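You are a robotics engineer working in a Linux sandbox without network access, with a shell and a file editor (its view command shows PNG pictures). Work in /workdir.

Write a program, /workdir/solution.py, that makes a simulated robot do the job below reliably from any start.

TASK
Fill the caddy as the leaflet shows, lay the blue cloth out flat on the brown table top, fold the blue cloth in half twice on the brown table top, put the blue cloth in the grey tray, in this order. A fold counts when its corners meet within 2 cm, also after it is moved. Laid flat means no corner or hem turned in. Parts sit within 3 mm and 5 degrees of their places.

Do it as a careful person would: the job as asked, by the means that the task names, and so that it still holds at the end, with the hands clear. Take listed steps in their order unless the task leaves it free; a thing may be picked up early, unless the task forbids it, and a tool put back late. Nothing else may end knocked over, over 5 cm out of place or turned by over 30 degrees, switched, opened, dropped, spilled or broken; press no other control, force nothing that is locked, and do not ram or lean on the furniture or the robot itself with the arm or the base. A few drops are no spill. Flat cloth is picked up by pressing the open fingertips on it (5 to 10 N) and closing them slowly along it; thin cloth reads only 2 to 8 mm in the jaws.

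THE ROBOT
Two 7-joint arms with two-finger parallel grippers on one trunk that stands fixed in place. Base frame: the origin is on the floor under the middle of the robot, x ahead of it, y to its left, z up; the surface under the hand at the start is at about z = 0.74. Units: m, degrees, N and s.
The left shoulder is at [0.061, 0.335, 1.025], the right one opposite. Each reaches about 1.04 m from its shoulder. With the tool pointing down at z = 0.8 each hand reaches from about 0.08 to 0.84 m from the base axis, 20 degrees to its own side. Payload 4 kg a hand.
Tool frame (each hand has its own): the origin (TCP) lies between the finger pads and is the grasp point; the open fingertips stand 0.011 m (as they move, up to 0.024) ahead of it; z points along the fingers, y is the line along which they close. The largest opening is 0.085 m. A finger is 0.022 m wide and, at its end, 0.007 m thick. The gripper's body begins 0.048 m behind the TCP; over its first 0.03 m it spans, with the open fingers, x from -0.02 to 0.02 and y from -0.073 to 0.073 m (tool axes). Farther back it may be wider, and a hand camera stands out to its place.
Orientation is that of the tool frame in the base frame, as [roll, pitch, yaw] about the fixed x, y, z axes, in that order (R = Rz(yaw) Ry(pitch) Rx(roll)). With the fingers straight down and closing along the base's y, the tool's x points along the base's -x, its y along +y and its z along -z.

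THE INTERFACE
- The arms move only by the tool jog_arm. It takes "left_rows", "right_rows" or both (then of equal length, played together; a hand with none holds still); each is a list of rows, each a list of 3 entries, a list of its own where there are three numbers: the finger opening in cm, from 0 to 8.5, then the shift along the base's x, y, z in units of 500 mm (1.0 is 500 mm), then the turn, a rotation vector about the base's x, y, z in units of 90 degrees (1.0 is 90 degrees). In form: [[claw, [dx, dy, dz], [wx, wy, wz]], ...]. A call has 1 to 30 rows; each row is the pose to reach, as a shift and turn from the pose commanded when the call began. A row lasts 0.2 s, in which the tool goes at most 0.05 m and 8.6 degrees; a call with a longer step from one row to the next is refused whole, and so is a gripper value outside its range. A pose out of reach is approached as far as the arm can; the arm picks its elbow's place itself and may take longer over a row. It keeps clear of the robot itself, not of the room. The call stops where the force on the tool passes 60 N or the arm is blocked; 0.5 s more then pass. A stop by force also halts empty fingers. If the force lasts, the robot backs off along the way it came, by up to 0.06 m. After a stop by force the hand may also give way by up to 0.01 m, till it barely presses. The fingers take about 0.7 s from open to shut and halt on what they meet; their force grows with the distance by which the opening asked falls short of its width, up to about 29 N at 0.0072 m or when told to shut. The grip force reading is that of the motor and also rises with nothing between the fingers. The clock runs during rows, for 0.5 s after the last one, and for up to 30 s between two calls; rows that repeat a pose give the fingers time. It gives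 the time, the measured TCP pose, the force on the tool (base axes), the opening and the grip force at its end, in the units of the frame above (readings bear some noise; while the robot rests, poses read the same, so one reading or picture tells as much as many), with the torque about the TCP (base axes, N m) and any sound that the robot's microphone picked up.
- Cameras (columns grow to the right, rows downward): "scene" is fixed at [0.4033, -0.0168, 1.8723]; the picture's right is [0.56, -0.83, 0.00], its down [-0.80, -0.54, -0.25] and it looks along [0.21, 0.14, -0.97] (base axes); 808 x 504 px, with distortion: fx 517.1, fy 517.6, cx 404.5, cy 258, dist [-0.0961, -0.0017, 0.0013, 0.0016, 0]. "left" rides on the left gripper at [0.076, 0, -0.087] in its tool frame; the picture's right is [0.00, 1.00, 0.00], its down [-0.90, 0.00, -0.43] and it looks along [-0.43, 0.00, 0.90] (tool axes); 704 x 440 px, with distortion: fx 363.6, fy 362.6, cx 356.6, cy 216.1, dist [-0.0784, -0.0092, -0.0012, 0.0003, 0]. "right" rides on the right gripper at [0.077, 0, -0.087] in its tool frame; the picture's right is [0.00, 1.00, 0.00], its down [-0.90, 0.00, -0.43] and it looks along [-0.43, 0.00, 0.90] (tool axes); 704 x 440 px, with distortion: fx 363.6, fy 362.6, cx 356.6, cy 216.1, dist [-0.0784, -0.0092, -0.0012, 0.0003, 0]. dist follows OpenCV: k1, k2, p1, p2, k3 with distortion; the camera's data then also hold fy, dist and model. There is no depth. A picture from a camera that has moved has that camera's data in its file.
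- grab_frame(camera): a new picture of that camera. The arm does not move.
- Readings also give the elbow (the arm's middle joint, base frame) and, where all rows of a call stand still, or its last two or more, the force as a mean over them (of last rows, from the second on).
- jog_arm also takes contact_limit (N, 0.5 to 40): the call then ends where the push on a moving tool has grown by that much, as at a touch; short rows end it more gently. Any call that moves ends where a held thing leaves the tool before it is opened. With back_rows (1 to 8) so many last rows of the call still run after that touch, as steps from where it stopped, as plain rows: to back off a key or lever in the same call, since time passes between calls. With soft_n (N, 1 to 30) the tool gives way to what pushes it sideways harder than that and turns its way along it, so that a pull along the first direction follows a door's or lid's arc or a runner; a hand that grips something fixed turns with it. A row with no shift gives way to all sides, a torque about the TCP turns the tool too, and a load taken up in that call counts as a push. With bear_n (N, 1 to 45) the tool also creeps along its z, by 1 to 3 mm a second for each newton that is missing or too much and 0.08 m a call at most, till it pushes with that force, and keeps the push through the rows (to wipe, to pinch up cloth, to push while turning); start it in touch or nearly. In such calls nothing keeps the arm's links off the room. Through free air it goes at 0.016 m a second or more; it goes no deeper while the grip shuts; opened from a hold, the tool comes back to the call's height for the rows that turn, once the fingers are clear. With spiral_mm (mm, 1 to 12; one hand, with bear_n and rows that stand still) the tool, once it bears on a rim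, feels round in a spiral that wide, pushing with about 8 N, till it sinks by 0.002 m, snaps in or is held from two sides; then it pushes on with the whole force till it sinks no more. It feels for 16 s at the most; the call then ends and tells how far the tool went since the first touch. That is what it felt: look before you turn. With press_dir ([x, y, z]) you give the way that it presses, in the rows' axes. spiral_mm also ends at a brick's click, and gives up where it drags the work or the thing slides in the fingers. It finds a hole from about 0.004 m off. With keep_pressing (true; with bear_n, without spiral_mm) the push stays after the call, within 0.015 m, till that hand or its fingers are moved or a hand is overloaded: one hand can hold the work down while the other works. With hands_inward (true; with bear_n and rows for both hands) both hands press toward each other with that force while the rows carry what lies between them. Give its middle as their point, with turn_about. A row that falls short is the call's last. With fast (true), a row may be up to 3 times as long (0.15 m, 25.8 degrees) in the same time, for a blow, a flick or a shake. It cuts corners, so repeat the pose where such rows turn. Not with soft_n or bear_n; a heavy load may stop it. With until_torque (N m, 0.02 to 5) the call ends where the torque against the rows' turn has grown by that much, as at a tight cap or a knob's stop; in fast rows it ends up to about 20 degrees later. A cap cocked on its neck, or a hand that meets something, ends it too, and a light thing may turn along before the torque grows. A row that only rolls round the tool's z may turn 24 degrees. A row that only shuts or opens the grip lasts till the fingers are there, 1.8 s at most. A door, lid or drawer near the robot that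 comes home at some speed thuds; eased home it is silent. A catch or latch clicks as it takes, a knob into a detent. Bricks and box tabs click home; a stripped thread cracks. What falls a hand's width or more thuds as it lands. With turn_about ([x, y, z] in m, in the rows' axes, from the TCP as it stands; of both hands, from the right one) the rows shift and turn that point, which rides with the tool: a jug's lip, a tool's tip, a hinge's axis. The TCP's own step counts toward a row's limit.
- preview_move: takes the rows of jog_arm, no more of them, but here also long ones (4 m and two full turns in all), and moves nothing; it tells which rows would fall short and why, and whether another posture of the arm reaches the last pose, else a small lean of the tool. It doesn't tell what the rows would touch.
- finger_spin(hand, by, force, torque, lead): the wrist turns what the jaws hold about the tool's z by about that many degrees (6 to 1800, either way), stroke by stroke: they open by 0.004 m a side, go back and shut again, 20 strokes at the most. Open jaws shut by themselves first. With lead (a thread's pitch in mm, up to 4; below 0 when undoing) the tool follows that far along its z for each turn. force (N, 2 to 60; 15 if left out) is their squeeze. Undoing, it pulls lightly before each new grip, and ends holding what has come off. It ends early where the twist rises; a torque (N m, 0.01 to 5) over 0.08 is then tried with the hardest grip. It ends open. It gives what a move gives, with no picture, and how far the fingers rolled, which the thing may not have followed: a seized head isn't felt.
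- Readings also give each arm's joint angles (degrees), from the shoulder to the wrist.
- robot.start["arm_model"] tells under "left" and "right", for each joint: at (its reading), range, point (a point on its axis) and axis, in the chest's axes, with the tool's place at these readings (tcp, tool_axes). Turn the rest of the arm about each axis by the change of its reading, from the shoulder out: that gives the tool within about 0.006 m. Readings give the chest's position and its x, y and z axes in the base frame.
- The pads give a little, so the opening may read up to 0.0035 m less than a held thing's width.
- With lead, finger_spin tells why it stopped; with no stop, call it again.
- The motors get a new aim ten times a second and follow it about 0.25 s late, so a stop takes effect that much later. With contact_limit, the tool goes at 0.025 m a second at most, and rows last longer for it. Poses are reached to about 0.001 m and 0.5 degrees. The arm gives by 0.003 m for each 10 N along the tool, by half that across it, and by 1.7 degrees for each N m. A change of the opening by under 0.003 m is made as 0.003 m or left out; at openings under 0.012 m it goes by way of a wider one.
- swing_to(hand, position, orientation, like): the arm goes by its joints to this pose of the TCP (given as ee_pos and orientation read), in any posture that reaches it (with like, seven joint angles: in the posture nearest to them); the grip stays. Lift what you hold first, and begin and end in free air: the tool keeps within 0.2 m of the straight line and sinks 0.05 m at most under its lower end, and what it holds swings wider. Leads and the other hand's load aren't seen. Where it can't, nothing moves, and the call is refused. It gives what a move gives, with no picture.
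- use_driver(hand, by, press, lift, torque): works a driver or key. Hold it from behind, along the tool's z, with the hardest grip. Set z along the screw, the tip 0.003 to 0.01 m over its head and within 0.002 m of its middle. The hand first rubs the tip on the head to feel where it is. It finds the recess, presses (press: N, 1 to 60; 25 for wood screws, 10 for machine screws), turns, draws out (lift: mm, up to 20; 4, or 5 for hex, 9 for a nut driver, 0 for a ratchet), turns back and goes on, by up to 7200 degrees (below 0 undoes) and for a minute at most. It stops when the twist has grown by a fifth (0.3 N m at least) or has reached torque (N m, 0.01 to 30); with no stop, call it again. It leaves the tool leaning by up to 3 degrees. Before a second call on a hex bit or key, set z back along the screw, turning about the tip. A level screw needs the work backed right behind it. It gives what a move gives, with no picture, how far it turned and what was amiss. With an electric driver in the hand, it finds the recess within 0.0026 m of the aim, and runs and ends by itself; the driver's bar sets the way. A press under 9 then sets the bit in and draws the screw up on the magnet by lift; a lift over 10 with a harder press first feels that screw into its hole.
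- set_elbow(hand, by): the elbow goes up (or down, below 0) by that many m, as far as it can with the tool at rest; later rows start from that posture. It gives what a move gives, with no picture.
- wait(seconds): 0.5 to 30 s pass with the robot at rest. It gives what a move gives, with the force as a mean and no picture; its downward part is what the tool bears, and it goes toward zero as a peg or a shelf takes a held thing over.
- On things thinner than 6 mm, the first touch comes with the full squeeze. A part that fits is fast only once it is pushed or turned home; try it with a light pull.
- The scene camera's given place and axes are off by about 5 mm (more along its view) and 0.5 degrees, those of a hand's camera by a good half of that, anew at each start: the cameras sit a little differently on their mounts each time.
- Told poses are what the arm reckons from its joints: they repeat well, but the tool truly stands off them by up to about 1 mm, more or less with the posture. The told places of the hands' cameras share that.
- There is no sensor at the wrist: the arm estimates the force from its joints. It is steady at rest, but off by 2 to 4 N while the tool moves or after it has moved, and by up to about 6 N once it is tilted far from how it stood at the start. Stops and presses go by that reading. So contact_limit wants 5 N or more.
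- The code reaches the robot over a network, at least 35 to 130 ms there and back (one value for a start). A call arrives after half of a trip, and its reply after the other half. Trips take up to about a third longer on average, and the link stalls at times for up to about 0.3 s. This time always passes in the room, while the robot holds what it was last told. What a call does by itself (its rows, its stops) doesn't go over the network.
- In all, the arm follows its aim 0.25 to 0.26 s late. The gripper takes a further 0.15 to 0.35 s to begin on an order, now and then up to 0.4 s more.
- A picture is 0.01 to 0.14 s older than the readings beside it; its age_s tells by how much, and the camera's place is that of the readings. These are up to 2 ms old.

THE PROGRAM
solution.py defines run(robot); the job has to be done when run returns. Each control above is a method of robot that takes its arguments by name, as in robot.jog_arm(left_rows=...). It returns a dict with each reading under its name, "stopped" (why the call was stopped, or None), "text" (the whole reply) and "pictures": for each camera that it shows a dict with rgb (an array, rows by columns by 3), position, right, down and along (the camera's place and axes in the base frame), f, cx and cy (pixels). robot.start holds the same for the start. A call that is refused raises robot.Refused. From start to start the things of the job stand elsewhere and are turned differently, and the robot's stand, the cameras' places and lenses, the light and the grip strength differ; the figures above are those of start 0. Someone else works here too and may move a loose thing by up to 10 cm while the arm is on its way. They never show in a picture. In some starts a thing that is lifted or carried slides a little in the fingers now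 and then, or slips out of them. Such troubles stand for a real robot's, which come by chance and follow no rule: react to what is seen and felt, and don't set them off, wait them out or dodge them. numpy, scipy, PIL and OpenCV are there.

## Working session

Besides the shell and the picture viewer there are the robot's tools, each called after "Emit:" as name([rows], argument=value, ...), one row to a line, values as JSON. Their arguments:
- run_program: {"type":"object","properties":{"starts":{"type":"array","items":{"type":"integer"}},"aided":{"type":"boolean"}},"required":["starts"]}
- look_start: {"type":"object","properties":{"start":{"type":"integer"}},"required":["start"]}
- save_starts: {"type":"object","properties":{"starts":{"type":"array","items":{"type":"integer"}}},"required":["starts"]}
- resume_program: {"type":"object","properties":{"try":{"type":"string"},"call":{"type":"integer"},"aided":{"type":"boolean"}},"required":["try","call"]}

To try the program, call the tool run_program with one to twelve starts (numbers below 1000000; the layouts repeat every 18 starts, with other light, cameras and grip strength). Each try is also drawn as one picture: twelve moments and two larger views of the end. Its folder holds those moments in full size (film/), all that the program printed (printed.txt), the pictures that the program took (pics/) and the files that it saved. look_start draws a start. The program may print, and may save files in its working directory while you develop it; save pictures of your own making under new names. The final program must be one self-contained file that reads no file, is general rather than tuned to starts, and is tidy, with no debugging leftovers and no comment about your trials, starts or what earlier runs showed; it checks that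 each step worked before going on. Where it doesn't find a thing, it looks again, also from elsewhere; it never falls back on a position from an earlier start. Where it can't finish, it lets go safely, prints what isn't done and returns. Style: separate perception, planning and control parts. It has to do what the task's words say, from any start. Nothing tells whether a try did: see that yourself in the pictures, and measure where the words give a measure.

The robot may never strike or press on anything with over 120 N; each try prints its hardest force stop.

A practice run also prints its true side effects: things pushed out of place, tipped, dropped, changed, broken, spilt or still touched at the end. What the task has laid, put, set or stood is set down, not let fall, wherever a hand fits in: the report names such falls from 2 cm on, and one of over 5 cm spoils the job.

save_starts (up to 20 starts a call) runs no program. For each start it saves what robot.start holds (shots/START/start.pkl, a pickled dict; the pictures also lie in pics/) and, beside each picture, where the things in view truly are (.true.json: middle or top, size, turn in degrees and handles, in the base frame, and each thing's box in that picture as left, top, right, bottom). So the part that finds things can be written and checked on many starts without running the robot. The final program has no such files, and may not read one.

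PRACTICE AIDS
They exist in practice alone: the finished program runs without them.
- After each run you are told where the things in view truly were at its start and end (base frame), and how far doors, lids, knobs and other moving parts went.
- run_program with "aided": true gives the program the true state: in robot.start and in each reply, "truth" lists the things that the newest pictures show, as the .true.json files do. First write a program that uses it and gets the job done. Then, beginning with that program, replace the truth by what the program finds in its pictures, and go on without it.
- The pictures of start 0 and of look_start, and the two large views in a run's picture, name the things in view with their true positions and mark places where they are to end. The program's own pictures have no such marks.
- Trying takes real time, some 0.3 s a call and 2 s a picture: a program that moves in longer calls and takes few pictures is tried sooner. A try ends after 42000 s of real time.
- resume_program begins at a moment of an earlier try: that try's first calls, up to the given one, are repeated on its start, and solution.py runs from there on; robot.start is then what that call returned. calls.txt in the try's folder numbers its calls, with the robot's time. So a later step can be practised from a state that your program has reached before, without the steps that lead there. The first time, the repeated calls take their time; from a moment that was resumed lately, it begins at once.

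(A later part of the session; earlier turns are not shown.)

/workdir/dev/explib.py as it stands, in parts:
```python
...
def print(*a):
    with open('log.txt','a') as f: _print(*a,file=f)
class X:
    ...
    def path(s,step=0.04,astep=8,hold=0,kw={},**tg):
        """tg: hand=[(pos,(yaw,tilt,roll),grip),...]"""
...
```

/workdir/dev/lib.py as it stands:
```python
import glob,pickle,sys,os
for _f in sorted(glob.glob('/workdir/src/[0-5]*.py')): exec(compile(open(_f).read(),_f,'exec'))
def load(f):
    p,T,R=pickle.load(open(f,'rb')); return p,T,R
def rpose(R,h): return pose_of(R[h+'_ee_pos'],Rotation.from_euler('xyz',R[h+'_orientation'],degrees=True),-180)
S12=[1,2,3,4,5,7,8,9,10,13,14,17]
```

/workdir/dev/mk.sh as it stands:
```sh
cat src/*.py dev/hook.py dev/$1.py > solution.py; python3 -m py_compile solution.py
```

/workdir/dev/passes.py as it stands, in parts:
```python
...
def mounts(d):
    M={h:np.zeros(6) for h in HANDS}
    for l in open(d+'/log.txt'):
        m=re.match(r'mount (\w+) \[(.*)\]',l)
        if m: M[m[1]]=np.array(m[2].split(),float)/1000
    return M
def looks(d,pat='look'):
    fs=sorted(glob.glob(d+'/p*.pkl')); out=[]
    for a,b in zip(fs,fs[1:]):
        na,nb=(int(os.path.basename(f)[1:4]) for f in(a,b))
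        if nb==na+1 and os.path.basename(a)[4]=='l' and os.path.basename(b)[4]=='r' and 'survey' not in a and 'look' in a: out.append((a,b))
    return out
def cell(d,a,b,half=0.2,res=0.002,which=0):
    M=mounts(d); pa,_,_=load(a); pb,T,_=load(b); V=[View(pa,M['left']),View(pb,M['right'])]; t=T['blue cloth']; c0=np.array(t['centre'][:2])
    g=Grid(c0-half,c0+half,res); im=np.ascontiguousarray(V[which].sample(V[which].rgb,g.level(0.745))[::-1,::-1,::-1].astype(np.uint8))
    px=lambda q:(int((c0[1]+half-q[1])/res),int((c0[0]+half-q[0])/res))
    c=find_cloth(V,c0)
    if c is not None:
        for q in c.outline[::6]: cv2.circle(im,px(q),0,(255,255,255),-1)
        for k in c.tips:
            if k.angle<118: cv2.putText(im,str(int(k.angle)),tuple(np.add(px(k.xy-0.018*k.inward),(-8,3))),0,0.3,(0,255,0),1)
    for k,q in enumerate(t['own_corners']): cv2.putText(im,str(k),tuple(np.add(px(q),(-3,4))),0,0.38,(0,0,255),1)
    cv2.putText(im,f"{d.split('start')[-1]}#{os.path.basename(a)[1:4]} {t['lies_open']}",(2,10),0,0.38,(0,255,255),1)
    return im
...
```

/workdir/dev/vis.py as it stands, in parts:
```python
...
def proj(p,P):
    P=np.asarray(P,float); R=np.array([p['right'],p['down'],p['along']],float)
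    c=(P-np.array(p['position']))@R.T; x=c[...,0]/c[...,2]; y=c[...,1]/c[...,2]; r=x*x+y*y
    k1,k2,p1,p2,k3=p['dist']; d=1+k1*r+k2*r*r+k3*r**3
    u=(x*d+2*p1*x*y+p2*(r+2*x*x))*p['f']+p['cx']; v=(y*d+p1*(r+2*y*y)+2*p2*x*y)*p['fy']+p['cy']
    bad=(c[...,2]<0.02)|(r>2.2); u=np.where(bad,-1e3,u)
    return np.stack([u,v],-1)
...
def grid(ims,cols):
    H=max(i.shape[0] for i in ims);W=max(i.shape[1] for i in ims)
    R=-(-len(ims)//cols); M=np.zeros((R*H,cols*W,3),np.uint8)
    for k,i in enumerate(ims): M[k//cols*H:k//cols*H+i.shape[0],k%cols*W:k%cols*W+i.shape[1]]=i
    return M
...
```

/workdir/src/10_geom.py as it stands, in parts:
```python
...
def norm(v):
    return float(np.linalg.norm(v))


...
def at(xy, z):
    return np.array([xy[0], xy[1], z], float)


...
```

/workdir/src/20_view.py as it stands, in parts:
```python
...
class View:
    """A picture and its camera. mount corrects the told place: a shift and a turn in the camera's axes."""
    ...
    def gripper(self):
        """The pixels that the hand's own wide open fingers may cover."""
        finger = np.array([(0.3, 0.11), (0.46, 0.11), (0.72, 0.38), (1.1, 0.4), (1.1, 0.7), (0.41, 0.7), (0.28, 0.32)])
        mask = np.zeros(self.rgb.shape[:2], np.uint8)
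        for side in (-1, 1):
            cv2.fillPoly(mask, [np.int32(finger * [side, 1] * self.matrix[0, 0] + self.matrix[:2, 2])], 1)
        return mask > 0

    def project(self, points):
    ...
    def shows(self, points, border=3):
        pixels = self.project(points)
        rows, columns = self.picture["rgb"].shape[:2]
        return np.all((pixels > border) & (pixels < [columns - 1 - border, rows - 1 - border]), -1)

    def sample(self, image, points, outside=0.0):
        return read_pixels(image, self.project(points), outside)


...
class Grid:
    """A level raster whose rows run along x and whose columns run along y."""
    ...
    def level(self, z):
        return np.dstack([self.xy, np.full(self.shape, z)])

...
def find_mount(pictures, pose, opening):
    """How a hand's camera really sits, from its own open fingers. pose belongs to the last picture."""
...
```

Emit:
run_program(starts=[1,3,7,9,10,14], aided=true)

```text
start 1: the program crashed; ended at 76 s after 36 calls; force stops 0; side effects: screen cloth is still touched; picture: runs/016_start1/film.png
truly, at the start (base frame, m): cleaning caddy middle [0.453, 0.263, 0.755], turned 150.0 degrees; screen cleaner middle [0.43, 0.419, 0.791], turned 141.0 degrees; dusting brush middle [0.617, 0.515, 0.783], turned -163.0 degrees; swab tube middle [0.35, 0.451, 0.782], turned 77.0 degrees; putty tub middle [0.691, 0.357, 0.769], turned 91.0 degrees; blue cloth middle [0.502, 0.073, 0.756], its own corners [[0.389, 0.128, 0.742], [0.446, 0.062, 0.741], [0.552, -0.018, 0.747], [0.547, 0.117, 0.755]], 30% lying open; brown table top top [0.64, -0.18, 0.74], turned -90.0 degrees; cloth tray top [0.484, -0.122, 0.744], turned -94.0 degrees; grey tray middle [0.484, -0.122, 0.752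], turned -94.0 degrees; teal patch lead middle [0.608, 0.653, 0.743]; white spacer middle [0.39, -0.36, 0.751], turned -90.0 degrees; white spacer middle [0.465, -0.36, 0.751], turned -90.0 degrees; teal plug middle [0.718, 0.633, 0.746], turned -90.0 degrees
truly, at the end (base frame, m): cleaning caddy middle [0.453, 0.263, 0.755], turned 150.0 degrees; screen cleaner middle [0.43, 0.419, 0.791], turned 141.0 degrees; dusting brush middle [0.617, 0.515, 0.783], turned -163.0 degrees; swab tube middle [0.35, 0.451, 0.782], turned 77.0 degrees; putty tub middle [0.691, 0.357, 0.769], turned 91.0 degrees; blue cloth middle [0.392, -0.125, 0.744], its own corners [[0.354, 0.089, 0.741], [0.541, -0.128, 0.741], [0.353, -0.332, 0.762], [0.483, -0.139, 0.745]], 53% lying open; brown table top top [0.64, -0.18, 0.74], turned -90.0 degrees; cloth tray top [0.78, -0.198, 0.744], turned -90.0 degrees; white spacer middle [0.39, -0.36, 0.751], turned -90.0 degrees; white spacer middle [0.39, -0.406, 0.751], turned -90.0 degrees; white spacer middle [0.465, -0.36, 0.751], turned -90.0 degrees; white spacer middle [0.39, -0.452, 0.751], turned -90.0 degrees; white spacer middle [0.465, -0.406, 0.751], turned -90.0 degrees; white spacer middle [0.465, -0.452, 0.751], turned -90.0 degrees; white spacer middle [0.39, -0.498, 0.751], turned -90.0 degrees; white spacer middle [0.465, -0.498, 0.751], turned -90.0 degrees
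Traceback (most recent call last):
  File "solution.py", line 736, in run
    got=w.take(hold)
  File "solution.py", line 705, in g
    try: r=f(self,*a,**k)
           ~^^^^^^^^^^^^^
  File "solution.py", line 650, in take
    self.arms.pinch(hold.pinches, jaws)
    ~~~~~~~~~~~~~~~^^^^^^^^^^^^^^^^^^^^
  File "solution.py", line 601, in pinch
    self.go({h: [self.pose(h).shifted([0, 0, 0.015])] for h in poses})
    ~~~~~~~^^^^^^^^^^^^^^^^^^^^^^^^^^^^^^^^^^^^^^^^^^^^^^^^^^^^^^^^^^^
  File "solution.py", line 574, in go
    raise Trouble(stopped)
<run_path>.Trouble: stopped in row 1 (left hand): the held thing left the tool; the commanded pose is now the measured one

start 3: the program ran to its end; ended at 173 s after 82 calls; force stops 0; side effects: none; picture: runs/016_start3/film.png
truly, at the start (base frame, m): cleaning caddy middle [0.648, 0.203, 0.755], turned -86.0 degrees; screen cleaner middle [0.494, 0.127, 0.791], turned -135.0 degrees; dusting brush middle [0.64, 0.375, 0.783], turned 159.0 degrees; swab tube middle [0.768, 0.241, 0.782], turned -27.0 degrees; putty tub middle [0.43, 0.156, 0.769], turned -82.0 degrees; blue cloth middle [0.553, 0.022, 0.76], its own corners [[0.46, 0.078, 0.741], [0.502, 0.0, 0.741], [0.602, -0.081, 0.741], [0.553, 0.111, 0.741]], 22% lying open; brown table top top [0.74, -0.28, 0.74], turned -90.0 degrees; cloth tray top [0.603, -0.261, 0.744], turned -66.0 degrees; grey tray middle [0.603, -0.261, 0.752], turned -66.0 degrees; white spacer middle [0.49, -0.46, 0.751], turned -90.0 degrees; white spacer middle [0.565, -0.46, 0.751], turned -90.0 degrees
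truly, at the end (base frame, m): cleaning caddy middle [0.648, 0.203, 0.755], turned -86.0 degrees; screen cleaner middle [0.494, 0.127, 0.791], turned -135.0 degrees; dusting brush middle [0.64, 0.375, 0.783], turned 159.0 degrees; swab tube middle [0.768, 0.241, 0.782], turned -27.0 degrees; putty tub middle [0.43, 0.156, 0.769], turned -82.0 degrees; blue cloth middle [0.472, -0.223, 0.746], its own corners [[0.298, -0.193, 0.683], [0.466, -0.195, 0.744], [0.666, -0.265, 0.751], [0.49, -0.317, 0.741]], 44% lying open; brown table top top [0.74, -0.28, 0.74], turned -90.0 degrees; cloth tray top [0.816, -0.3, 0.744], turned -90.0 degrees; white spacer middle [0.49, -0.46, 0.751], turned -90.0 degrees; white spacer middle [0.565, -0.46, 0.751], turned -90.0 degrees; white spacer middle [0.49, -0.506, 0.751], turned -90.0 degrees; white spacer middle [0.565, -0.506, 0.751], turned -90.0 degrees; white spacer middle [0.49, -0.552, 0.751], turned -90.0 degrees; white spacer middle [0.565, -0.552, 0.751], turned -90.0 degrees; white spacer middle [0.49, -0.598, 0.751], turned -90.0 degrees

start 7: the program ran to its end; ended at 155 s after 70 calls; force stops 0; side effects: none; picture: runs/016_start7/film.png
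truly, at the start (base frame, m): cleaning caddy middle [0.61, 0.381, 0.755], turned 165.0 degrees; screen cleaner middle [0.619, 0.248, 0.791], turned -163.0 degrees; dusting brush middle [0.464, 0.347, 0.783], turned -176.0 degrees; swab tube middle [0.304, 0.314, 0.782], turned -112.0 degrees; putty tub middle [0.471, 0.171, 0.769], turned -63.0 degrees; blue cloth middle [0.506, -0.061, 0.761], its own corners [[0.415, 0.0, 0.754], [0.443, -0.052, 0.741], [0.563, -0.159, 0.744], [0.533, 0.006, 0.741]], 23% lying open; brown table top top [0.64, -0.33, 0.74], turned -90.0 degrees; cloth tray top [0.382, -0.258, 0.744], turned -96.0 degrees; grey tray middle [0.382, -0.258, 0.752], turned -96.0 degrees; white spacer middle [0.465, -0.51, 0.751], turned -90.0 degrees; white spacer middle [0.39, -0.51, 0.751], turned -90.0 degrees; white spacer middle [0.465, -0.556, 0.751], turned -90.0 degrees; white spacer middle [0.39, -0.556, 0.751], turned -90.0 degrees; caddy leaflet middle [0.826, 0.072, 0.873], turned -73.0 degrees
truly, at the end (base frame, m): cleaning caddy middle [0.61, 0.381, 0.755], turned 165.0 degrees; screen cleaner middle [0.619, 0.248, 0.791], turned -163.0 degrees; dusting brush middle [0.464, 0.347, 0.783], turned -176.0 degrees; swab tube middle [0.304, 0.314, 0.782], turned -112.0 degrees; putty tub middle [0.471, 0.171, 0.769], turned -63.0 degrees; blue cloth middle [0.489, -0.188, 0.744], its own corners [[0.624, -0.034, 0.75], [0.343, -0.059, 0.741], [0.377, -0.34, 0.76], [0.574, -0.315, 0.741]], 83% lying open; brown table top top [0.64, -0.33, 0.74], turned -90.0 degrees; cloth tray top [0.78, -0.35, 0.744], turned -90.0 degrees; white spacer middle [0.465, -0.51, 0.751], turned -90.0 degrees; white spacer middle [0.39, -0.51, 0.751],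 turned -90.0 degrees; white spacer middle [0.465, -0.556, 0.751], turned -90.0 degrees; white spacer middle [0.39, -0.556, 0.751], turned -90.0 degrees; white spacer middle [0.465, -0.602, 0.751], turned -90.0 degrees; white spacer middle [0.39, -0.602, 0.751], turned -90.0 degrees; caddy leaflet middle [0.826, 0.072, 0.873], turned -73.0 degrees

start 9: the program crashed; ended at 120 s after 57 calls; force stops 0; side effects: screen cloth is still touched; picture: runs/016_start9/film.png
truly, at the start (base frame, m): cleaning caddy middle [0.477, 0.101, 0.755], turned -3.0 degrees; screen cleaner middle [0.642, 0.138, 0.791], turned 125.0 degrees; dusting brush middle [0.699, 0.25, 0.783], turned 129.0 degrees; swab tube middle [0.513, 0.232, 0.782], turned 23.0 degrees; putty tub middle [0.459, 0.31, 0.769], turned 109.0 degrees; blue cloth middle [0.6, -0.079, 0.756], its own corners [[0.491, -0.039, 0.741], [0.535, -0.074, 0.741], [0.667, -0.166, 0.741], [0.622, -0.026, 0.756]], 26% lying open; brown table top top [0.74, -0.33, 0.74], turned -90.0 degrees; cloth tray top [0.543, -0.339, 0.744], turned -96.0 degrees; grey tray middle [0.543, -0.339, 0.752], turned -96.0 degrees; white spacer middle [0.49, -0.51, 0.751], turned -90.0 degrees; white spacer middle [0.565, -0.51, 0.751], turned -90.0 degrees; white spacer middle [0.49, -0.556, 0.751], turned -90.0 degrees; white spacer middle [0.565, -0.556, 0.751], turned -90.0 degrees; teal patch lead middle [0.707, 0.503, 0.743]
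truly, at the end (base frame, m): cleaning caddy middle [0.477, 0.101, 0.755], turned -3.0 degrees; screen cleaner middle [0.642, 0.138, 0.791], turned 125.0 degrees; dusting brush middle [0.699, 0.25, 0.783], turned 129.0 degrees; swab tube middle [0.513, 0.232, 0.782], turned 23.0 degrees; putty tub middle [0.459, 0.31, 0.769], turned 109.0 degrees; blue cloth middle [0.299, -0.138, 0.867], its own corners [[0.321, -0.06, 1.018], [0.331, -0.097, 0.804], [0.297, -0.099, 0.671], [0.368, -0.222, 0.843]], 10% lying open; brown table top top [0.74, -0.33, 0.74], turned -90.0 degrees; cloth tray top [0.816, -0.351, 0.744], turned -90.0 degrees; white spacer middle [0.49, -0.51, 0.751], turned -90.0 degrees; white spacer middle [0.49, -0.556, 0.751], turned -90.0 degrees; white spacer middle [0.565, -0.51, 0.751], turned -90.0 degrees; white spacer middle [0.49, -0.602, 0.751], turned -90.0 degrees; white spacer middle [0.565, -0.556, 0.751], turned -90.0 degrees
Traceback (most recent call last):
  File "solution.py", line 739, in run
    let_go=w.spread_once(hold); tried=[]; passes+=1
  File "solution.py", line 705, in g
    try: r=f(self,*a,**k)
           ~^^^^^^^^^^^^^
  File "solution.py", line 665, in spread_once
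    self.arms.go(carrying_path(hold, start, hang[0], max(0.17, self.spacing() - 0.015), hang[1]), step=0.04)
    ~~~~~~~~~~~~^^^^^^^^^^^^^^^^^^^^^^^^^^^^^^^^^^^^^^^^^^^^^^^^^^^^^^^^^^^^^^^^^^^^^^^^^^^^^^^^^^^^^^^^^^^^
  File "solution.py", line 574, in go
    raise Trouble(stopped)
<run_path>.Trouble: stopped in row 18 (right hand): the held thing left the tool; the commanded pose is now the measured one

start 10: the program crashed; ended at 39 s after 26 calls; force stops 0; side effects: screen cloth is still touched; picture: runs/016_start10/film.png
truly, at the start (base frame, m): cleaning caddy middle [0.657, 0.415, 0.755], turned 35.0 degrees; screen cleaner middle [0.562, 0.261, 0.791], turned 66.0 degrees; dusting brush middle [0.376, 0.28, 0.783], turned -14.0 degrees; swab tube middle [0.447, 0.351, 0.782], turned 123.0 degrees; putty tub middle [0.484, 0.475, 0.769], turned 151.0 degrees; blue cloth middle [0.568, 0.105, 0.76], its own corners [[0.477, 0.156, 0.755], [0.517, 0.068, 0.742], [0.624, 0.003, 0.741], [0.545, 0.169, 0.741]], 19% lying open; brown table top top [0.69, -0.18, 0.74], turned -90.0 degrees; cloth tray top [0.534, -0.145, 0.744], turned -90.0 degrees; grey tray middle [0.534, -0.145, 0.752], turned -90.0 degrees
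truly, at the end (base frame, m): cleaning caddy middle [0.657, 0.415, 0.755], turned 35.0 degrees; screen cleaner middle [0.562, 0.261, 0.791], turned 66.0 degrees; dusting brush middle [0.376, 0.28, 0.783], turned -14.0 degrees; swab tube middle [0.447, 0.351, 0.782], turned 123.0 degrees; putty tub middle [0.484, 0.475, 0.769], turned 151.0 degrees; blue cloth middle [0.253, 0.007, 0.978], its own corners [[0.259, 0.056, 0.849], [0.258, -0.013, 0.846], [0.285, -0.15, 1.008], [0.214, 0.047, 0.973]], 14% lying open; brown table top top [0.69, -0.18, 0.74], turned -90.0 degrees; cloth tray top [0.781, -0.201, 0.744], turned -90.0 degrees; white spacer middle [0.44, -0.36, 0.751], turned -90.0 degrees; white spacer middle [0.44, -0.406, 0.751], turned -90.0 degrees; white spacer middle [0.515, -0.36, 0.751], turned -90.0 degrees
Traceback (most recent call last):
  File "solution.py", line 739, in run
    let_go=w.spread_once(hold); tried=[]; passes+=1
  File "solution.py", line 705, in g
    try: r=f(self,*a,**k)
           ~^^^^^^^^^^^^^
  File "solution.py", line 668, in spread_once
    self.arms.go(paths_through(hold, laying_stations(end, way, CLOTH), width), step=0.03)
    ~~~~~~~~~~~~^^^^^^^^^^^^^^^^^^^^^^^^^^^^^^^^^^^^^^^^^^^^^^^^^^^^^^^^^^^^^^^^^^^^^^^^^
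  File "solution.py", line 574, in go
    raise Trouble(stopped)
<run_path>.Trouble: the left arm fell short

start 14: the program crashed; ended at 42 s after 26 calls; force stops 0; side effects: screen cloth is still touched; picture: runs/016_start14/film.png
truly, at the start (base frame, m): cleaning caddy middle [0.591, 0.449, 0.755], turned -98.0 degrees; screen cleaner middle [0.437, 0.181, 0.791], turned -158.0 degrees; dusting brush middle [0.486, 0.321, 0.783], turned 20.0 degrees; swab tube middle [0.437, 0.438, 0.782], turned 11.0 degrees; putty tub middle [0.562, 0.201, 0.769], turned 45.0 degrees; blue cloth middle [0.481, 0.091, 0.758], its own corners [[0.372, 0.128, 0.743], [0.424, 0.081, 0.741], [0.534, -0.013, 0.741], [0.485, 0.15, 0.754]], 25% lying open; brown table top top [0.64, -0.23, 0.74], turned -90.0 degrees; cloth tray top [0.513, -0.231, 0.744], turned -116.0 degrees; grey tray middle [0.513, -0.231, 0.752], turned -116.0 degrees; caddy leaflet middle [0.806, 0.237, 0.873], turned -76.0 degrees
truly, at the end (base frame, m): cleaning caddy middle [0.591, 0.449, 0.755], turned -98.0 degrees; screen cleaner middle [0.437, 0.181, 0.791], turned -158.0 degrees; dusting brush middle [0.486, 0.321, 0.783], turned 20.0 degrees; swab tube middle [0.437, 0.438, 0.782], turned 11.0 degrees; putty tub middle [0.562, 0.201, 0.769], turned 45.0 degrees; blue cloth middle [0.255, -0.037, 0.935], its own corners [[0.284, 0.081, 0.826], [0.23, -0.099, 0.776], [0.279, -0.145, 0.949], [0.253, 0.049, 1.001]], 12% lying open; brown table top top [0.64, -0.23, 0.74], turned -90.0 degrees; cloth tray top [0.781, -0.251, 0.744], turned -90.0 degrees; white spacer middle [0.39, -0.41, 0.751], turned -90.0 degrees; white spacer middle [0.465, -0.41, 0.751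], turned -90.0 degrees
Traceback (most recent call last):
  File "solution.py", line 739, in run
    let_go=w.spread_once(hold); tried=[]; passes+=1
  File "solution.py", line 705, in g
    try: r=f(self,*a,**k)
           ~^^^^^^^^^^^^^
  File "solution.py", line 668, in spread_once
    self.arms.go(paths_through(hold, laying_stations(end, way, CLOTH), width), step=0.03)
    ~~~~~~~~~~~~^^^^^^^^^^^^^^^^^^^^^^^^^^^^^^^^^^^^^^^^^^^^^^^^^^^^^^^^^^^^^^^^^^^^^^^^^
  File "solution.py", line 574, in go
    raise Trouble(stopped)
<run_path>.Trouble: the left arm fell short
```

```bash
cd /workdir; for s in 1 3 7 9 10 14; do echo == $s; grep -v -e mount -e WorkArea runs/016_start$s/log.txt | grep -v '^spread_once #' | cut -c1-210; done; grep -h mount runs/016_start*/log.txt | grep -c None; python3 dev/passes.py tmp/a.png runs/016_start{1,3,7,9}
```

```text
== 1
LOOK area 0.32 #19 t27 rt80 [[389,128,2],[446,62,1],[543,-28,1],[547,116,16]] 0.31
take #23 t42 rt197 |l [417,120,776] F[-1,1,-1] o2.0 |r [522,-17,774] F[-2,-1,-2] o1.6 [[390,129,17],[445,68,1],[546,-40,19],[554,111,21]] 0.31
  STOP 25 stopped in row 11 (left hand): the force on the tool changed by as much as was asked; the commanded pose now l
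stretch -> 0.338 #25 t50 rt272 |l [676,103,1039] F[-2,-1,1] o2.4 |r [673,-247,1041] F[-3,1,-1] o2.0 [[658,120,275],[685,-63,108],[639,-282,253],[693,-81,163]] 0.11
LOOK area 0.56 #32 t62 rt356 [[330,87,1],[535,-115,1],[353,-335,5],[481,-132,3]] 0.54
  STOP 36 stopped in row 1 (left hand): the held thing left the tool; the commanded pose is now the measured one
take TROUBLE stopped in row 1 (left hand): the held thing left the tool; the commanded pose is now the measured one #36 t76 rt456 |l [516,-116,774] F[-1,2,0] o0.0 |r [352,-315,778] F[-2,-4,1] o2.0 [[354,89,1],[
== 3
LOOK area 0.22 #19 t22 rt65 [[460,78,1],[502,0,1],[602,-81,1],[553,111,1]] 0.22
take #24 t38 rt206 |l [492,11,776] F[-1,0,-1] o1.6 |r [584,-66,774] F[-1,0,-1] o2.4 [[444,57,1],[502,2,1],[603,-77,10],[557,121,1]] 0.22
  STOP 27 stopped in row 9 (right hand): the force on the tool changed by as much as was asked; the commanded pose now l
stretch -> 0.307 #27 t52 rt351 |l [710,-9,1041] F[1,-3,-2] o2.0 |r [710,-328,1041] F[0,1,0] o2.8 [[744,-102,188],[728,-144,229],[698,-342,275],[691,-141,186]] 0.15
LOOK area 0.30 #36 t74 rt544 [[428,-130,1],[424,-149,28],[372,-355,1],[489,-161,2]] 0.28
take #40 t86 rt639 |l [471,-166,773] F[-2,0,-1] o0.0 |r [379,-312,777] F[0,-2,-2] o2.8 [[433,-135,1],[433,-153,29],[387,-354,9],[499,-160,2]] 0.27
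LOOK area 0.28 #46 t93 rt684 [[432,-133,1],[424,-154,29],[382,-358,2],[498,-162,2]] 0.28
take #50 t107 rt796 |l [480,-168,774] F[0,-1,-1] o0.0 |r [381,-315,777] F[0,-2,-2] o3.2 [[432,-135,1],[434,-155,30],[390,-358,16],[498,-159,5]] 0.27
LOOK area 0.29 #56 t114 rt840 [[431,-133,1],[423,-155,30],[384,-359,6],[497,-158,1]] 0.28
take #60 t122 rt913 |l [380,-120,776] F[-1,-1,-3] o2.8 |r [379,-322,776] F[-4,-1,-2] o10.0 [[437,-135,1],[431,-159,34],[384,-356,13],[499,-162,1]] 0.27
  STOP 62 stopped in row 5 (left hand): the force on the tool changed by as much as was asked; the commanded pose now li
stretch -> 0.228 #62 t128 rt986 |l [708,-49,1040] F[-1,-4,-1] o2.8 |r [710,-289,1040] F[-2,3,0] o10.0 [[755,-68,255],[733,-160,123],[685,-310,271],[727,-119,133]] 0.14
LOOK area 0.38 #69 t140 rt1070 [[460,-44,2],[544,-128,1],[373,-305,7],[504,-85,0]] 0.36
take #73 t154 rt1157 |l [523,-124,774] F[0,0,-1] o2.0 |r [383,-270,776] F[0,-1,-2] o2.8 [[458,-41,3],[547,-133,9],[363,-296,21],[503,-84,1]] 0.35
  STOP 75 stopped in row 3 (right hand): the force on the tool changed by as much as was asked; the commanded pose now l
stretch -> 0.208 #75 t161 rt1246 |l [305,-59,1040] F[-1,0,-1] o0.8 |r [305,-280,1040] F[0,-2,-2] o2.8 [[321,-398,-31],[323,-300,98],[328,-306,293],[332,-285,67]] 0.14
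LOOK area 0.44 #82 t173 rt1339 [[298,-193,-57],[466,-195,4],[666,-265,11],[490,-317,1]] 0.44
== 7
LOOK area 0.24 #19 t25 rt71 [[415,0,14],[443,-52,1],[563,-159,4],[533,6,1]] 0.23
take #23 t43 rt228 |l [441,-15,778] F[-1,0,2] o1.6 |r [556,-141,776] F[1,-1,2] o2.9 [[414,-3,28],[441,-45,1],[553,-133,30],[545,20,1]] 0.22
  STOP 25 stopped in row 13 (right hand): the force on the tool changed by as much as was asked; the commanded pose now 
stretch -> 0.383 #25 t52 rt329 |l [674,5,1040] F[-1,-3,0] o1.6 |r [675,-390,1040] F[1,4,2] o2.9 [[658,24,279],[682,-184,143],[680,-384,295],[697,-163,149]] 0.13
LOOK area 0.48 #32 t65 rt443 [[318,-51,1],[506,-267,1],[335,-444,29],[498,-249,8]] 0.45
take #36 t78 rt549 |l [485,-266,777] F[-1,-1,1] o0.0 |r [354,-435,780] F[1,1,2] o2.0 [[320,-66,1],[508,-283,1],[348,-437,25],[499,-264,5]] 0.45
LOOK area 0.47 #42 t86 rt607 [[316,-54,1],[510,-264,1],[340,-430,15],[500,-244,4]] 0.46
take #47 t101 rt696 |l [319,-79,776] F[-1,-1,2] o2.3 |r [487,-264,778] F[0,1,2] o2.0 [[317,-54,18],[511,-261,1],[349,-435,15],[497,-254,4]] 0.44
  STOP 49 stopped in row 3 (left hand): the force on the tool changed by as much as was asked; the commanded pose now li
stretch -> 0.256 #49 t107 rt758 |l [269,-58,1040] F[-1,-1,1] o2.3 |r [270,-326,1041] F[1,4,0] o2.0 [[287,-41,282],[301,-76,36],[295,-320,42],[298,-314,269]] 0.13
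LOOK area 0.90 #57 t122 rt847 [[616,-45,4],[378,-73,1],[356,-347,19],[587,-304,1]] 0.85
take #61 t136 rt966 |l [593,-75,776] F[0,-2,1] o2.0 |r [588,-309,776] F[3,1,1] o2.3 [[619,-55,26],[377,-78,1],[372,-356,18],[588,-313,0]] 0.77
  STOP 63 stopped in row 2 (left hand): the force on the tool changed by as much as was asked; the commanded pose now li
stretch -> 0.225 #63 t142 rt1012 |l [270,-74,1041] F[1,-4,1] o2.0 |r [270,-311,1040] F[-1,5,0] o1.6 [[298,-57,291],[273,-76,24],[278,-339,59],[308,-311,276]] 0.13
LOOK area 0.89 #70 t154 rt1092 [[624,-34,10],[343,-59,1],[377,-340,20],[574,-315,1]] 0.83
== 9
LOOK area 0.27 #19 t24 rt69 [[491,-39,1],[535,-74,1],[667,-166,1],[622,-26,16]] 0.26
take #23 t37 rt185 |l [518,-40,775] F[0,0,-2] o3.6 |r [635,-160,775] F[2,0,0] o2.1 [[493,-49,9],[533,-66,1],[650,-186,1],[622,-24,16]] 0.28
  STOP 25 stopped in row 11 (left hand): the force on the tool changed by as much as was asked; the commanded pose now l
stretch -> 0.348 #25 t46 rt265 |l [709,-21,1041] F[0,-3,-1] o4.0 |r [711,-380,1040] F[2,4,0] o2.5 [[696,-23,265],[733,-185,125],[674,-410,257],[732,-210,157]] 0.14
LOOK area 0.46 #32 t58 rt354 [[372,-56,4],[551,-257,3],[359,-464,1],[520,-277,6]] 0.44
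take #36 t72 rt459 |l [384,-89,774] F[1,1,0] o2.9 |r [530,-254,777] F[1,1,1] o0.0 [[374,-55,16],[560,-244,2],[376,-464,1],[525,-261,4]] 0.43
LOOK area 0.46 #42 t81 rt508 [[361,-56,5],[561,-249,2],[376,-464,1],[528,-269,4]] 0.44
take #46 t95 rt589 |l [377,-90,774] F[-1,0,-1] o3.2 |r [539,-249,776] F[1,3,1] o0.8 [[364,-55,16],[566,-248,1],[391,-465,2],[534,-260,5]] 0.43
LOOK area 0.45 #52 t102 rt638 [[360,-62,6],[568,-260,1],[388,-467,1],[538,-274,3]] 0.45
take #56 t116 rt703 |l [382,-95,774] F[0,0,0] o2.9 |r [544,-260,776] F[3,2,1] o1.5 [[360,-75,12],[573,-258,1],[394,-472,2],[534,-262,14]] 0.43
  STOP 57 stopped in row 18 (right hand): the held thing left the tool; the commanded pose is now the measured one
spread_once TROUBLE stopped in row 18 (right hand): the held thing left the tool; the commanded pose is now the measured one #57 t120 rt744 |l [315,-89,1040] F[0,0,-2] o3.2 |r [339,-305,1040] F[1,2,-1] o0.4 [[3
== 10
LOOK area 0.20 #19 t24 rt68 [[477,156,15],[517,68,2],[624,3,1],[545,169,1]] 0.19
take #23 t33 rt144 |l [607,138,778] F[0,2,1] o3.2 |r [608,16,774] F[-1,0,-1] o1.6 [[475,144,15],[517,68,2],[632,-2,3],[540,177,2]] 0.19
  STOP 25 stopped in row 2 (left hand): the force on the tool changed by as much as was asked; the commanded pose now li
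stretch -> 0.158 #25 t38 rt222 |l [268,41,1043] F[1,-5,1] o2.9 |r [268,-129,1040] F[0,4,-4] o1.9 [[258,51,110],[262,-14,104],[284,-155,267],[215,38,233]] 0.14
spread_once TROUBLE the left arm fell short #26 t39 rt234 |l [269,48,1042] F[0,-9,3] o2.9 |r [269,-124,1040] F[1,8,-4] o1.9 [[260,58,109],[258,-13,107],[285,-150,268],[214,46,233]] 0.14
== 14
LOOK area 0.25 #19 t23 rt65 [[372,128,3],[424,81,1],[534,-13,1],[485,150,14]] 0.25
take #23 t36 rt192 |l [528,147,776] F[0,0,-2] o2.0 |r [521,7,775] F[0,0,0] o2.0 [[373,129,3],[424,81,1],[539,-11,1],[504,152,5]] 0.22
  STOP 25 stopped in row 2 (left hand): the force on the tool changed by as much as was asked; the commanded pose now li
stretch -> 0.147 #25 t41 rt243 |l [267,-14,1040] F[1,-7,-2] o2.3 |r [269,-173,1041] F[-2,7,2] o2.0 [[275,30,85],[225,-151,40],[270,-189,210],[252,-1,257]] 0.12
spread_once TROUBLE the left arm fell short #26 t42 rt256 |l [271,33,1040] F[2,-12,-1] o2.3 |r [270,-129,1040] F[-1,10,2] o2.0 [[281,83,87],[229,-99,36],[279,-144,209],[253,49,260]] 0.12
0
```

View /workdir/tmp/a.png

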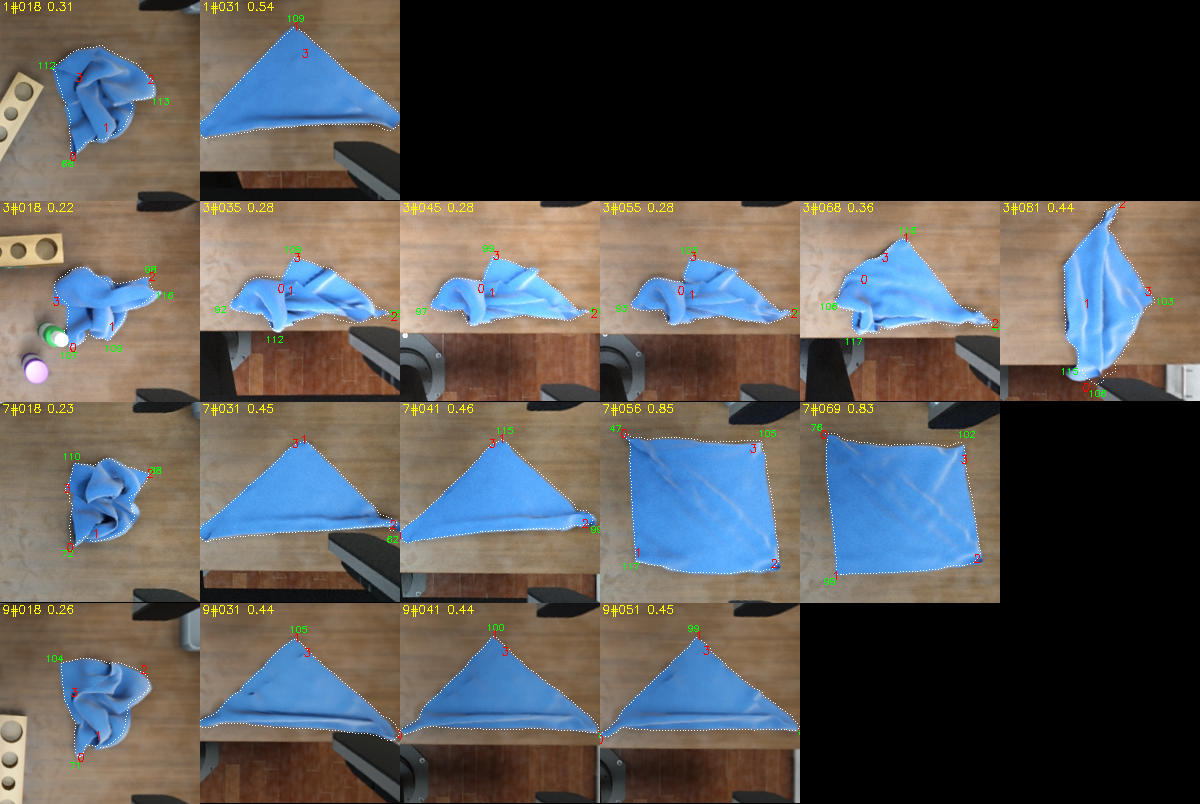

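```bash
cd /workdir
python3 - <<'E'
import sys; sys.path.insert(0,'dev')
from vis import *
import glob
d='runs/016_start7/'; ims=[]
for n in('056l','057r','069l','070r'):
    p,T,_=pickle.load(open(glob.glob(d+'p'+n+'*')[0],'rb')); C=T['blue cloth']['own_corners']
    for k in(0,2,3):
        q=proj(p,C[k]).astype(int); im=np.pad(p['rgb'][...,::-1],((40,40),(40,40),(0,0)))[q[1]:q[1]+80,q[0]:q[0]+80]
        im=cv2.resize(im,None,fx=2.5,fy=2.5,interpolation=cv2.INTER_CUBIC); cv2.circle(im,(100,100),2,(0,0,255),1); cv2.putText(im,f'{n} c{k}',(2,12),0,.4,(0,255,255),1); ims.append(im)
cv2.imwrite('tmp/a.png',grid(ims,6))
E
```

```text
(no output)
```

View /workdir/tmp/a.png

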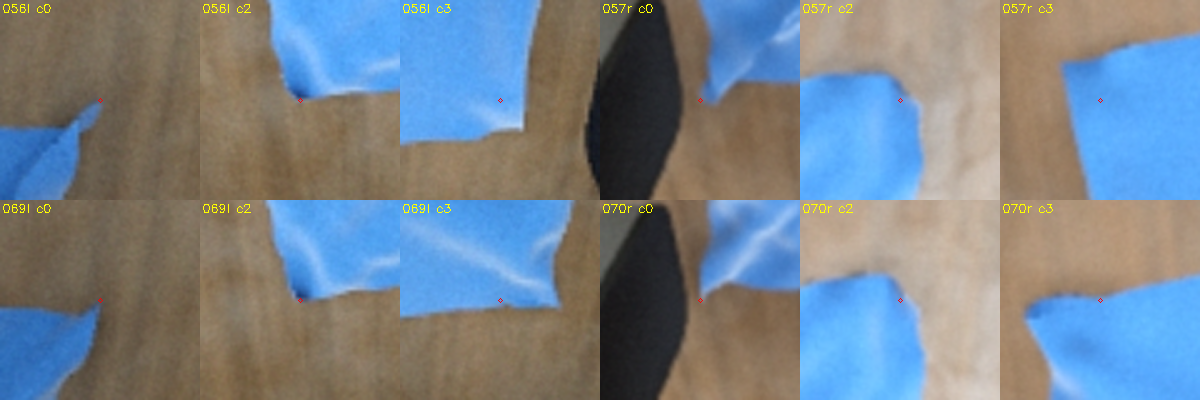

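```bash
cd /workdir
cat > dev/t5.py <<'E'
exec(open('/workdir/dev/passes.py').read().split("if __name__")[0])
g=Grid([0.15,-0.65],[1.0,0.7],0.0034); ims=[]
for s in (1,3,7,9,10,14):
    d=f'runs/016_start{s}'; M=mounts(d); best=np.full(g.shape,9.); im=np.zeros(g.shape+(3,),np.float32)
    for f in sorted(glob.glob(d+'/p*survey.pkl')):
        p,_,_=load(f); v=View(p,M['left' if os.path.basename(f)[4]=='l' else 'right']); P=g.level(.74)
        ok=v.shows(P)&(v.sample(v.gripper.astype(np.float32),P)<.1); dist=np.where(ok,np.linalg.norm(P-v.origin,axis=2),9); w=dist<best
        im[w]=v.sample(v.rgb,P)[w]; best=np.minimum(best,dist)
    ims.append(im[::-1,::-1,::-1].astype(np.uint8))
cv2.imwrite('tmp/a.png',stack:=np.vstack([vis.grid(ims,3)]))
E
python3 dev/t5.py
```

```text
(no output)
```

View /workdir/tmp/a.png

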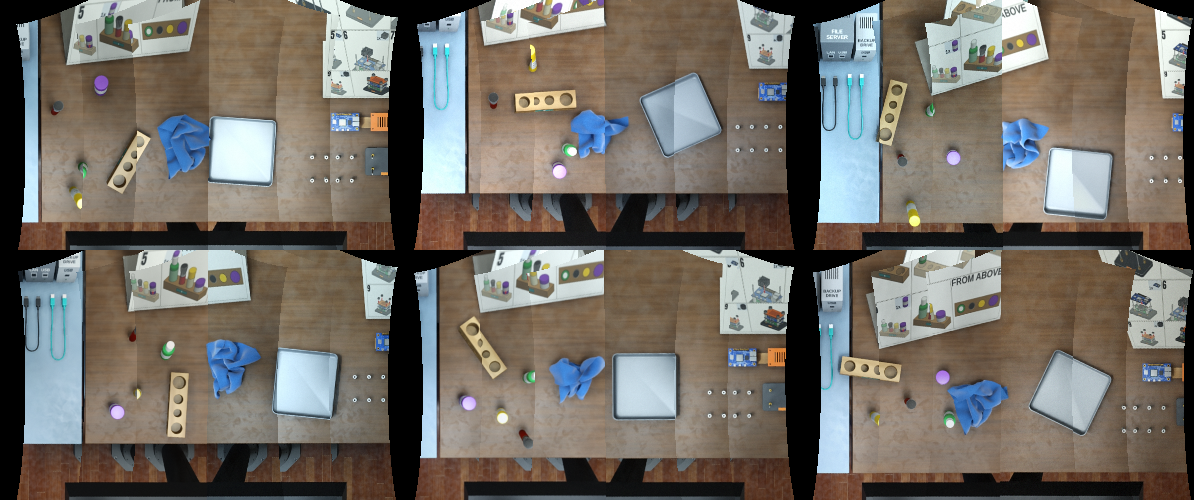

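```bash
cd /workdir; cat > dev/t6.py <<'E'
exec(open('/workdir/dev/lib.py').read()); sys.path.insert(0,'dev'); import vis
N={'screen':'screen cleaner','dusting':'dusting brush','swab':'swab tube','putty':'putty tub'}
PR={'screen':[(0,17),(72,17),(72,11),(102,11)],'dusting':[(0,12),(55,12),(55,14.5),(87,14.5)],'swab':[(0,14.5),(68,14.5),(68,15),(84,15)],'putty':[(0,20),(48,20),(48,20.5),(58,20.5)]}
ims=[]; a=np.linspace(0,2*np.pi,40); ring=np.c_[np.cos(a),np.sin(a),0*a]
for s in(2,10):
    D=[load(f'runs/004_start{s}/caddy{k}.pkl') for k in range(3)]; m=find_mount([d[0] for d in D],rpose(D[-1][2],'left'),D[-1][2]['left_opening'])
    for k,n in N.items():
        p,T,R=load(f'runs/004_start{s}/{k}.pkl'); v=View(p,m); c=T[n]['centre']; q=v.project(at(c,.79)).astype(int)
        im=cv2.resize(np.ascontiguousarray(p['rgb'][q[1]-65:q[1]+75,q[0]-50:q[0]+50,::-1]),None,fx=3,fy=3,interpolation=cv2.INTER_CUBIC)
        for z,r in PR[k]:
            for u in v.project(at(c,.74+z/1e3)+r/1e3*ring): cv2.circle(im,(int((u[0]-q[0]+50.5)*3),int((u[1]-q[1]+65.5)*3)),1,(255,255,0),-1)
        ims.append(im)
cv2.imwrite('tmp/a.png',vis.grid(ims,4))
E
python3 dev/t6.py
```

```text
(no output)
```

View /workdir/tmp/a.png

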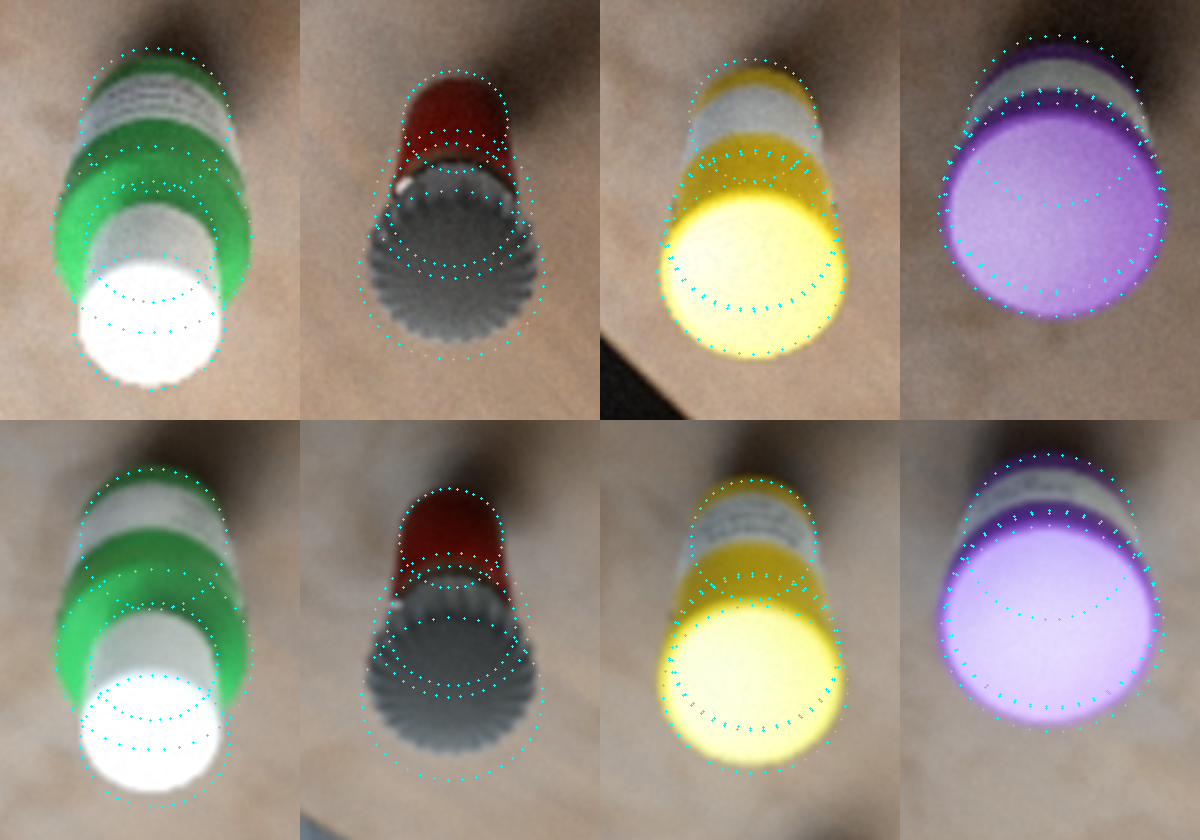

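```bash
cd /workdir; python3 - <<'E'
import json,glob,numpy as np,pickle
N=['screen cleaner','dusting brush','swab tube','putty tub']; S=np.array([.061,.335]); ALL={}
for s in range(18):
    T={}
    for f in glob.glob(f'shots/{s}/pics/*.true.json'):
        for t in json.load(open(f))['things']: T.setdefault(t['name'],t)
    for f in glob.glob(f'runs/004_start{s}/putty.pkl'): T.update(pickle.load(open(f,'rb'))[1])
    ALL[s]=T; c=T['cleaning caddy']; u=np.array([np.cos(np.radians(c['yaw'])),np.sin(np.radians(c['yaw']))]); H=[np.array(c['centre'][:2])+k*u for k in(-.074,-.026,.018,.07)]
    P=[np.array(T[n]['centre'][:2]) for n in N if n in T]; L=T.get('caddy leaflet')
    dl=None
    if L:
        a=np.radians(L['yaw']); e=np.array([np.cos(a),np.sin(a)]); n=np.array([-e[1],e[0]]); n*=np.sign(n[0]); o=np.array(L['centre'][:2])
        dl=[round(float(min(np.hypot(max(abs((p-o)@e)-.185,0),(p-o)@n) for p in Q)),2) for Q in(P,H)]
    print(s,'parts',[round(float(np.linalg.norm(p-S)),2) for p in P],'hole max',round(max(np.linalg.norm(h-S) for h in H),2),'pp',round(min(np.linalg.norm(p-q) for i,p in enumerate(P) for q in P[:i]),3),'ph',round(min(np.linalg.norm(p-h) for p in P for h in H),3),'leaflet',dl)
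print(L or ALL[17]['caddy leaflet'])
E
```

```text
0 parts [0.38, 0.41, 0.58, 0.41] hole max 0.73 pp 0.118 ph 0.111 leaflet None
1 parts [0.38, 0.58, 0.31, 0.63] hole max 0.47 pp 0.086 ph 0.127 leaflet [0.19, 0.38]
2 parts [0.49, 0.38, 0.31, 0.7] hole max 0.56 pp 0.12 ph 0.115 leaflet [0.18, 0.32]
3 parts [0.48, 0.58, 0.71, 0.41] hole max 0.63 pp 0.07 ph 0.098 leaflet [0.2, 0.31]
4 parts [0.37, 0.6, 0.35, 0.52] hole max 0.67 pp 0.081 ph 0.119 leaflet [0.31, 0.23]
5 parts [0.64, 0.32, 0.33, 0.36] hole max 0.58 pp 0.076 ph 0.152 leaflet [0.25, 0.22]
6 parts [0.37, 0.62, 0.45, 0.36] hole max 0.54 pp 0.125 ph 0.075 leaflet None
7 parts [0.56, 0.4, 0.24, 0.44] hole max 0.62 pp 0.163 ph 0.094 leaflet [0.15, 0.14]
8 parts [0.49, 0.55, 0.41, 0.4] hole max 0.64 pp 0.064 ph 0.083 leaflet [0.33, 0.2]
9 parts [0.61, 0.64, 0.46, 0.4] hole max 0.54 pp 0.095 ph 0.103 leaflet [0.19, 0.35]
10 parts [0.51, 0.32, 0.39, 0.45] hole max 0.66 pp 0.1 ph 0.117 leaflet [0.34, 0.17]
11 parts [0.46, 0.35, 0.54, 0.36] hole max 0.59 pp 0.086 ph 0.139 leaflet None
12 parts [0.38, 0.45, 0.46, 0.43] hole max 0.61 pp 0.063 ph 0.12 leaflet None
13 parts [0.42, 0.5, 0.42, 0.48] hole max 0.63 pp 0.093 ph 0.12 leaflet [0.34, 0.21]
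14 parts [0.41, 0.43, 0.39, 0.52] hole max 0.57 pp 0.127 ph 0.112 leaflet [0.25, 0.17]
15 parts [0.4, 0.5, 0.47, 0.41] hole max 0.56 pp 0.083 ph 0.082 leaflet None
16 parts [0.76, 0.5, 0.69, 0.44] hole max 0.64 pp 0.08 ph 0.092 leaflet None
17 parts [0.26, 0.52, 0.37, 0.41] hole max 0.54 pp 0.084 ph 0.111 leaflet [0.28, 0.24]
{'name': 'caddy leaflet', 'centre': [0.834, 0.257, 0.873], 'size': [0.42, 0.193, 0.265], 'yaw': -91.0, 'tilt': 0, 'foot_top_z': [0.74, 1.005]}
```

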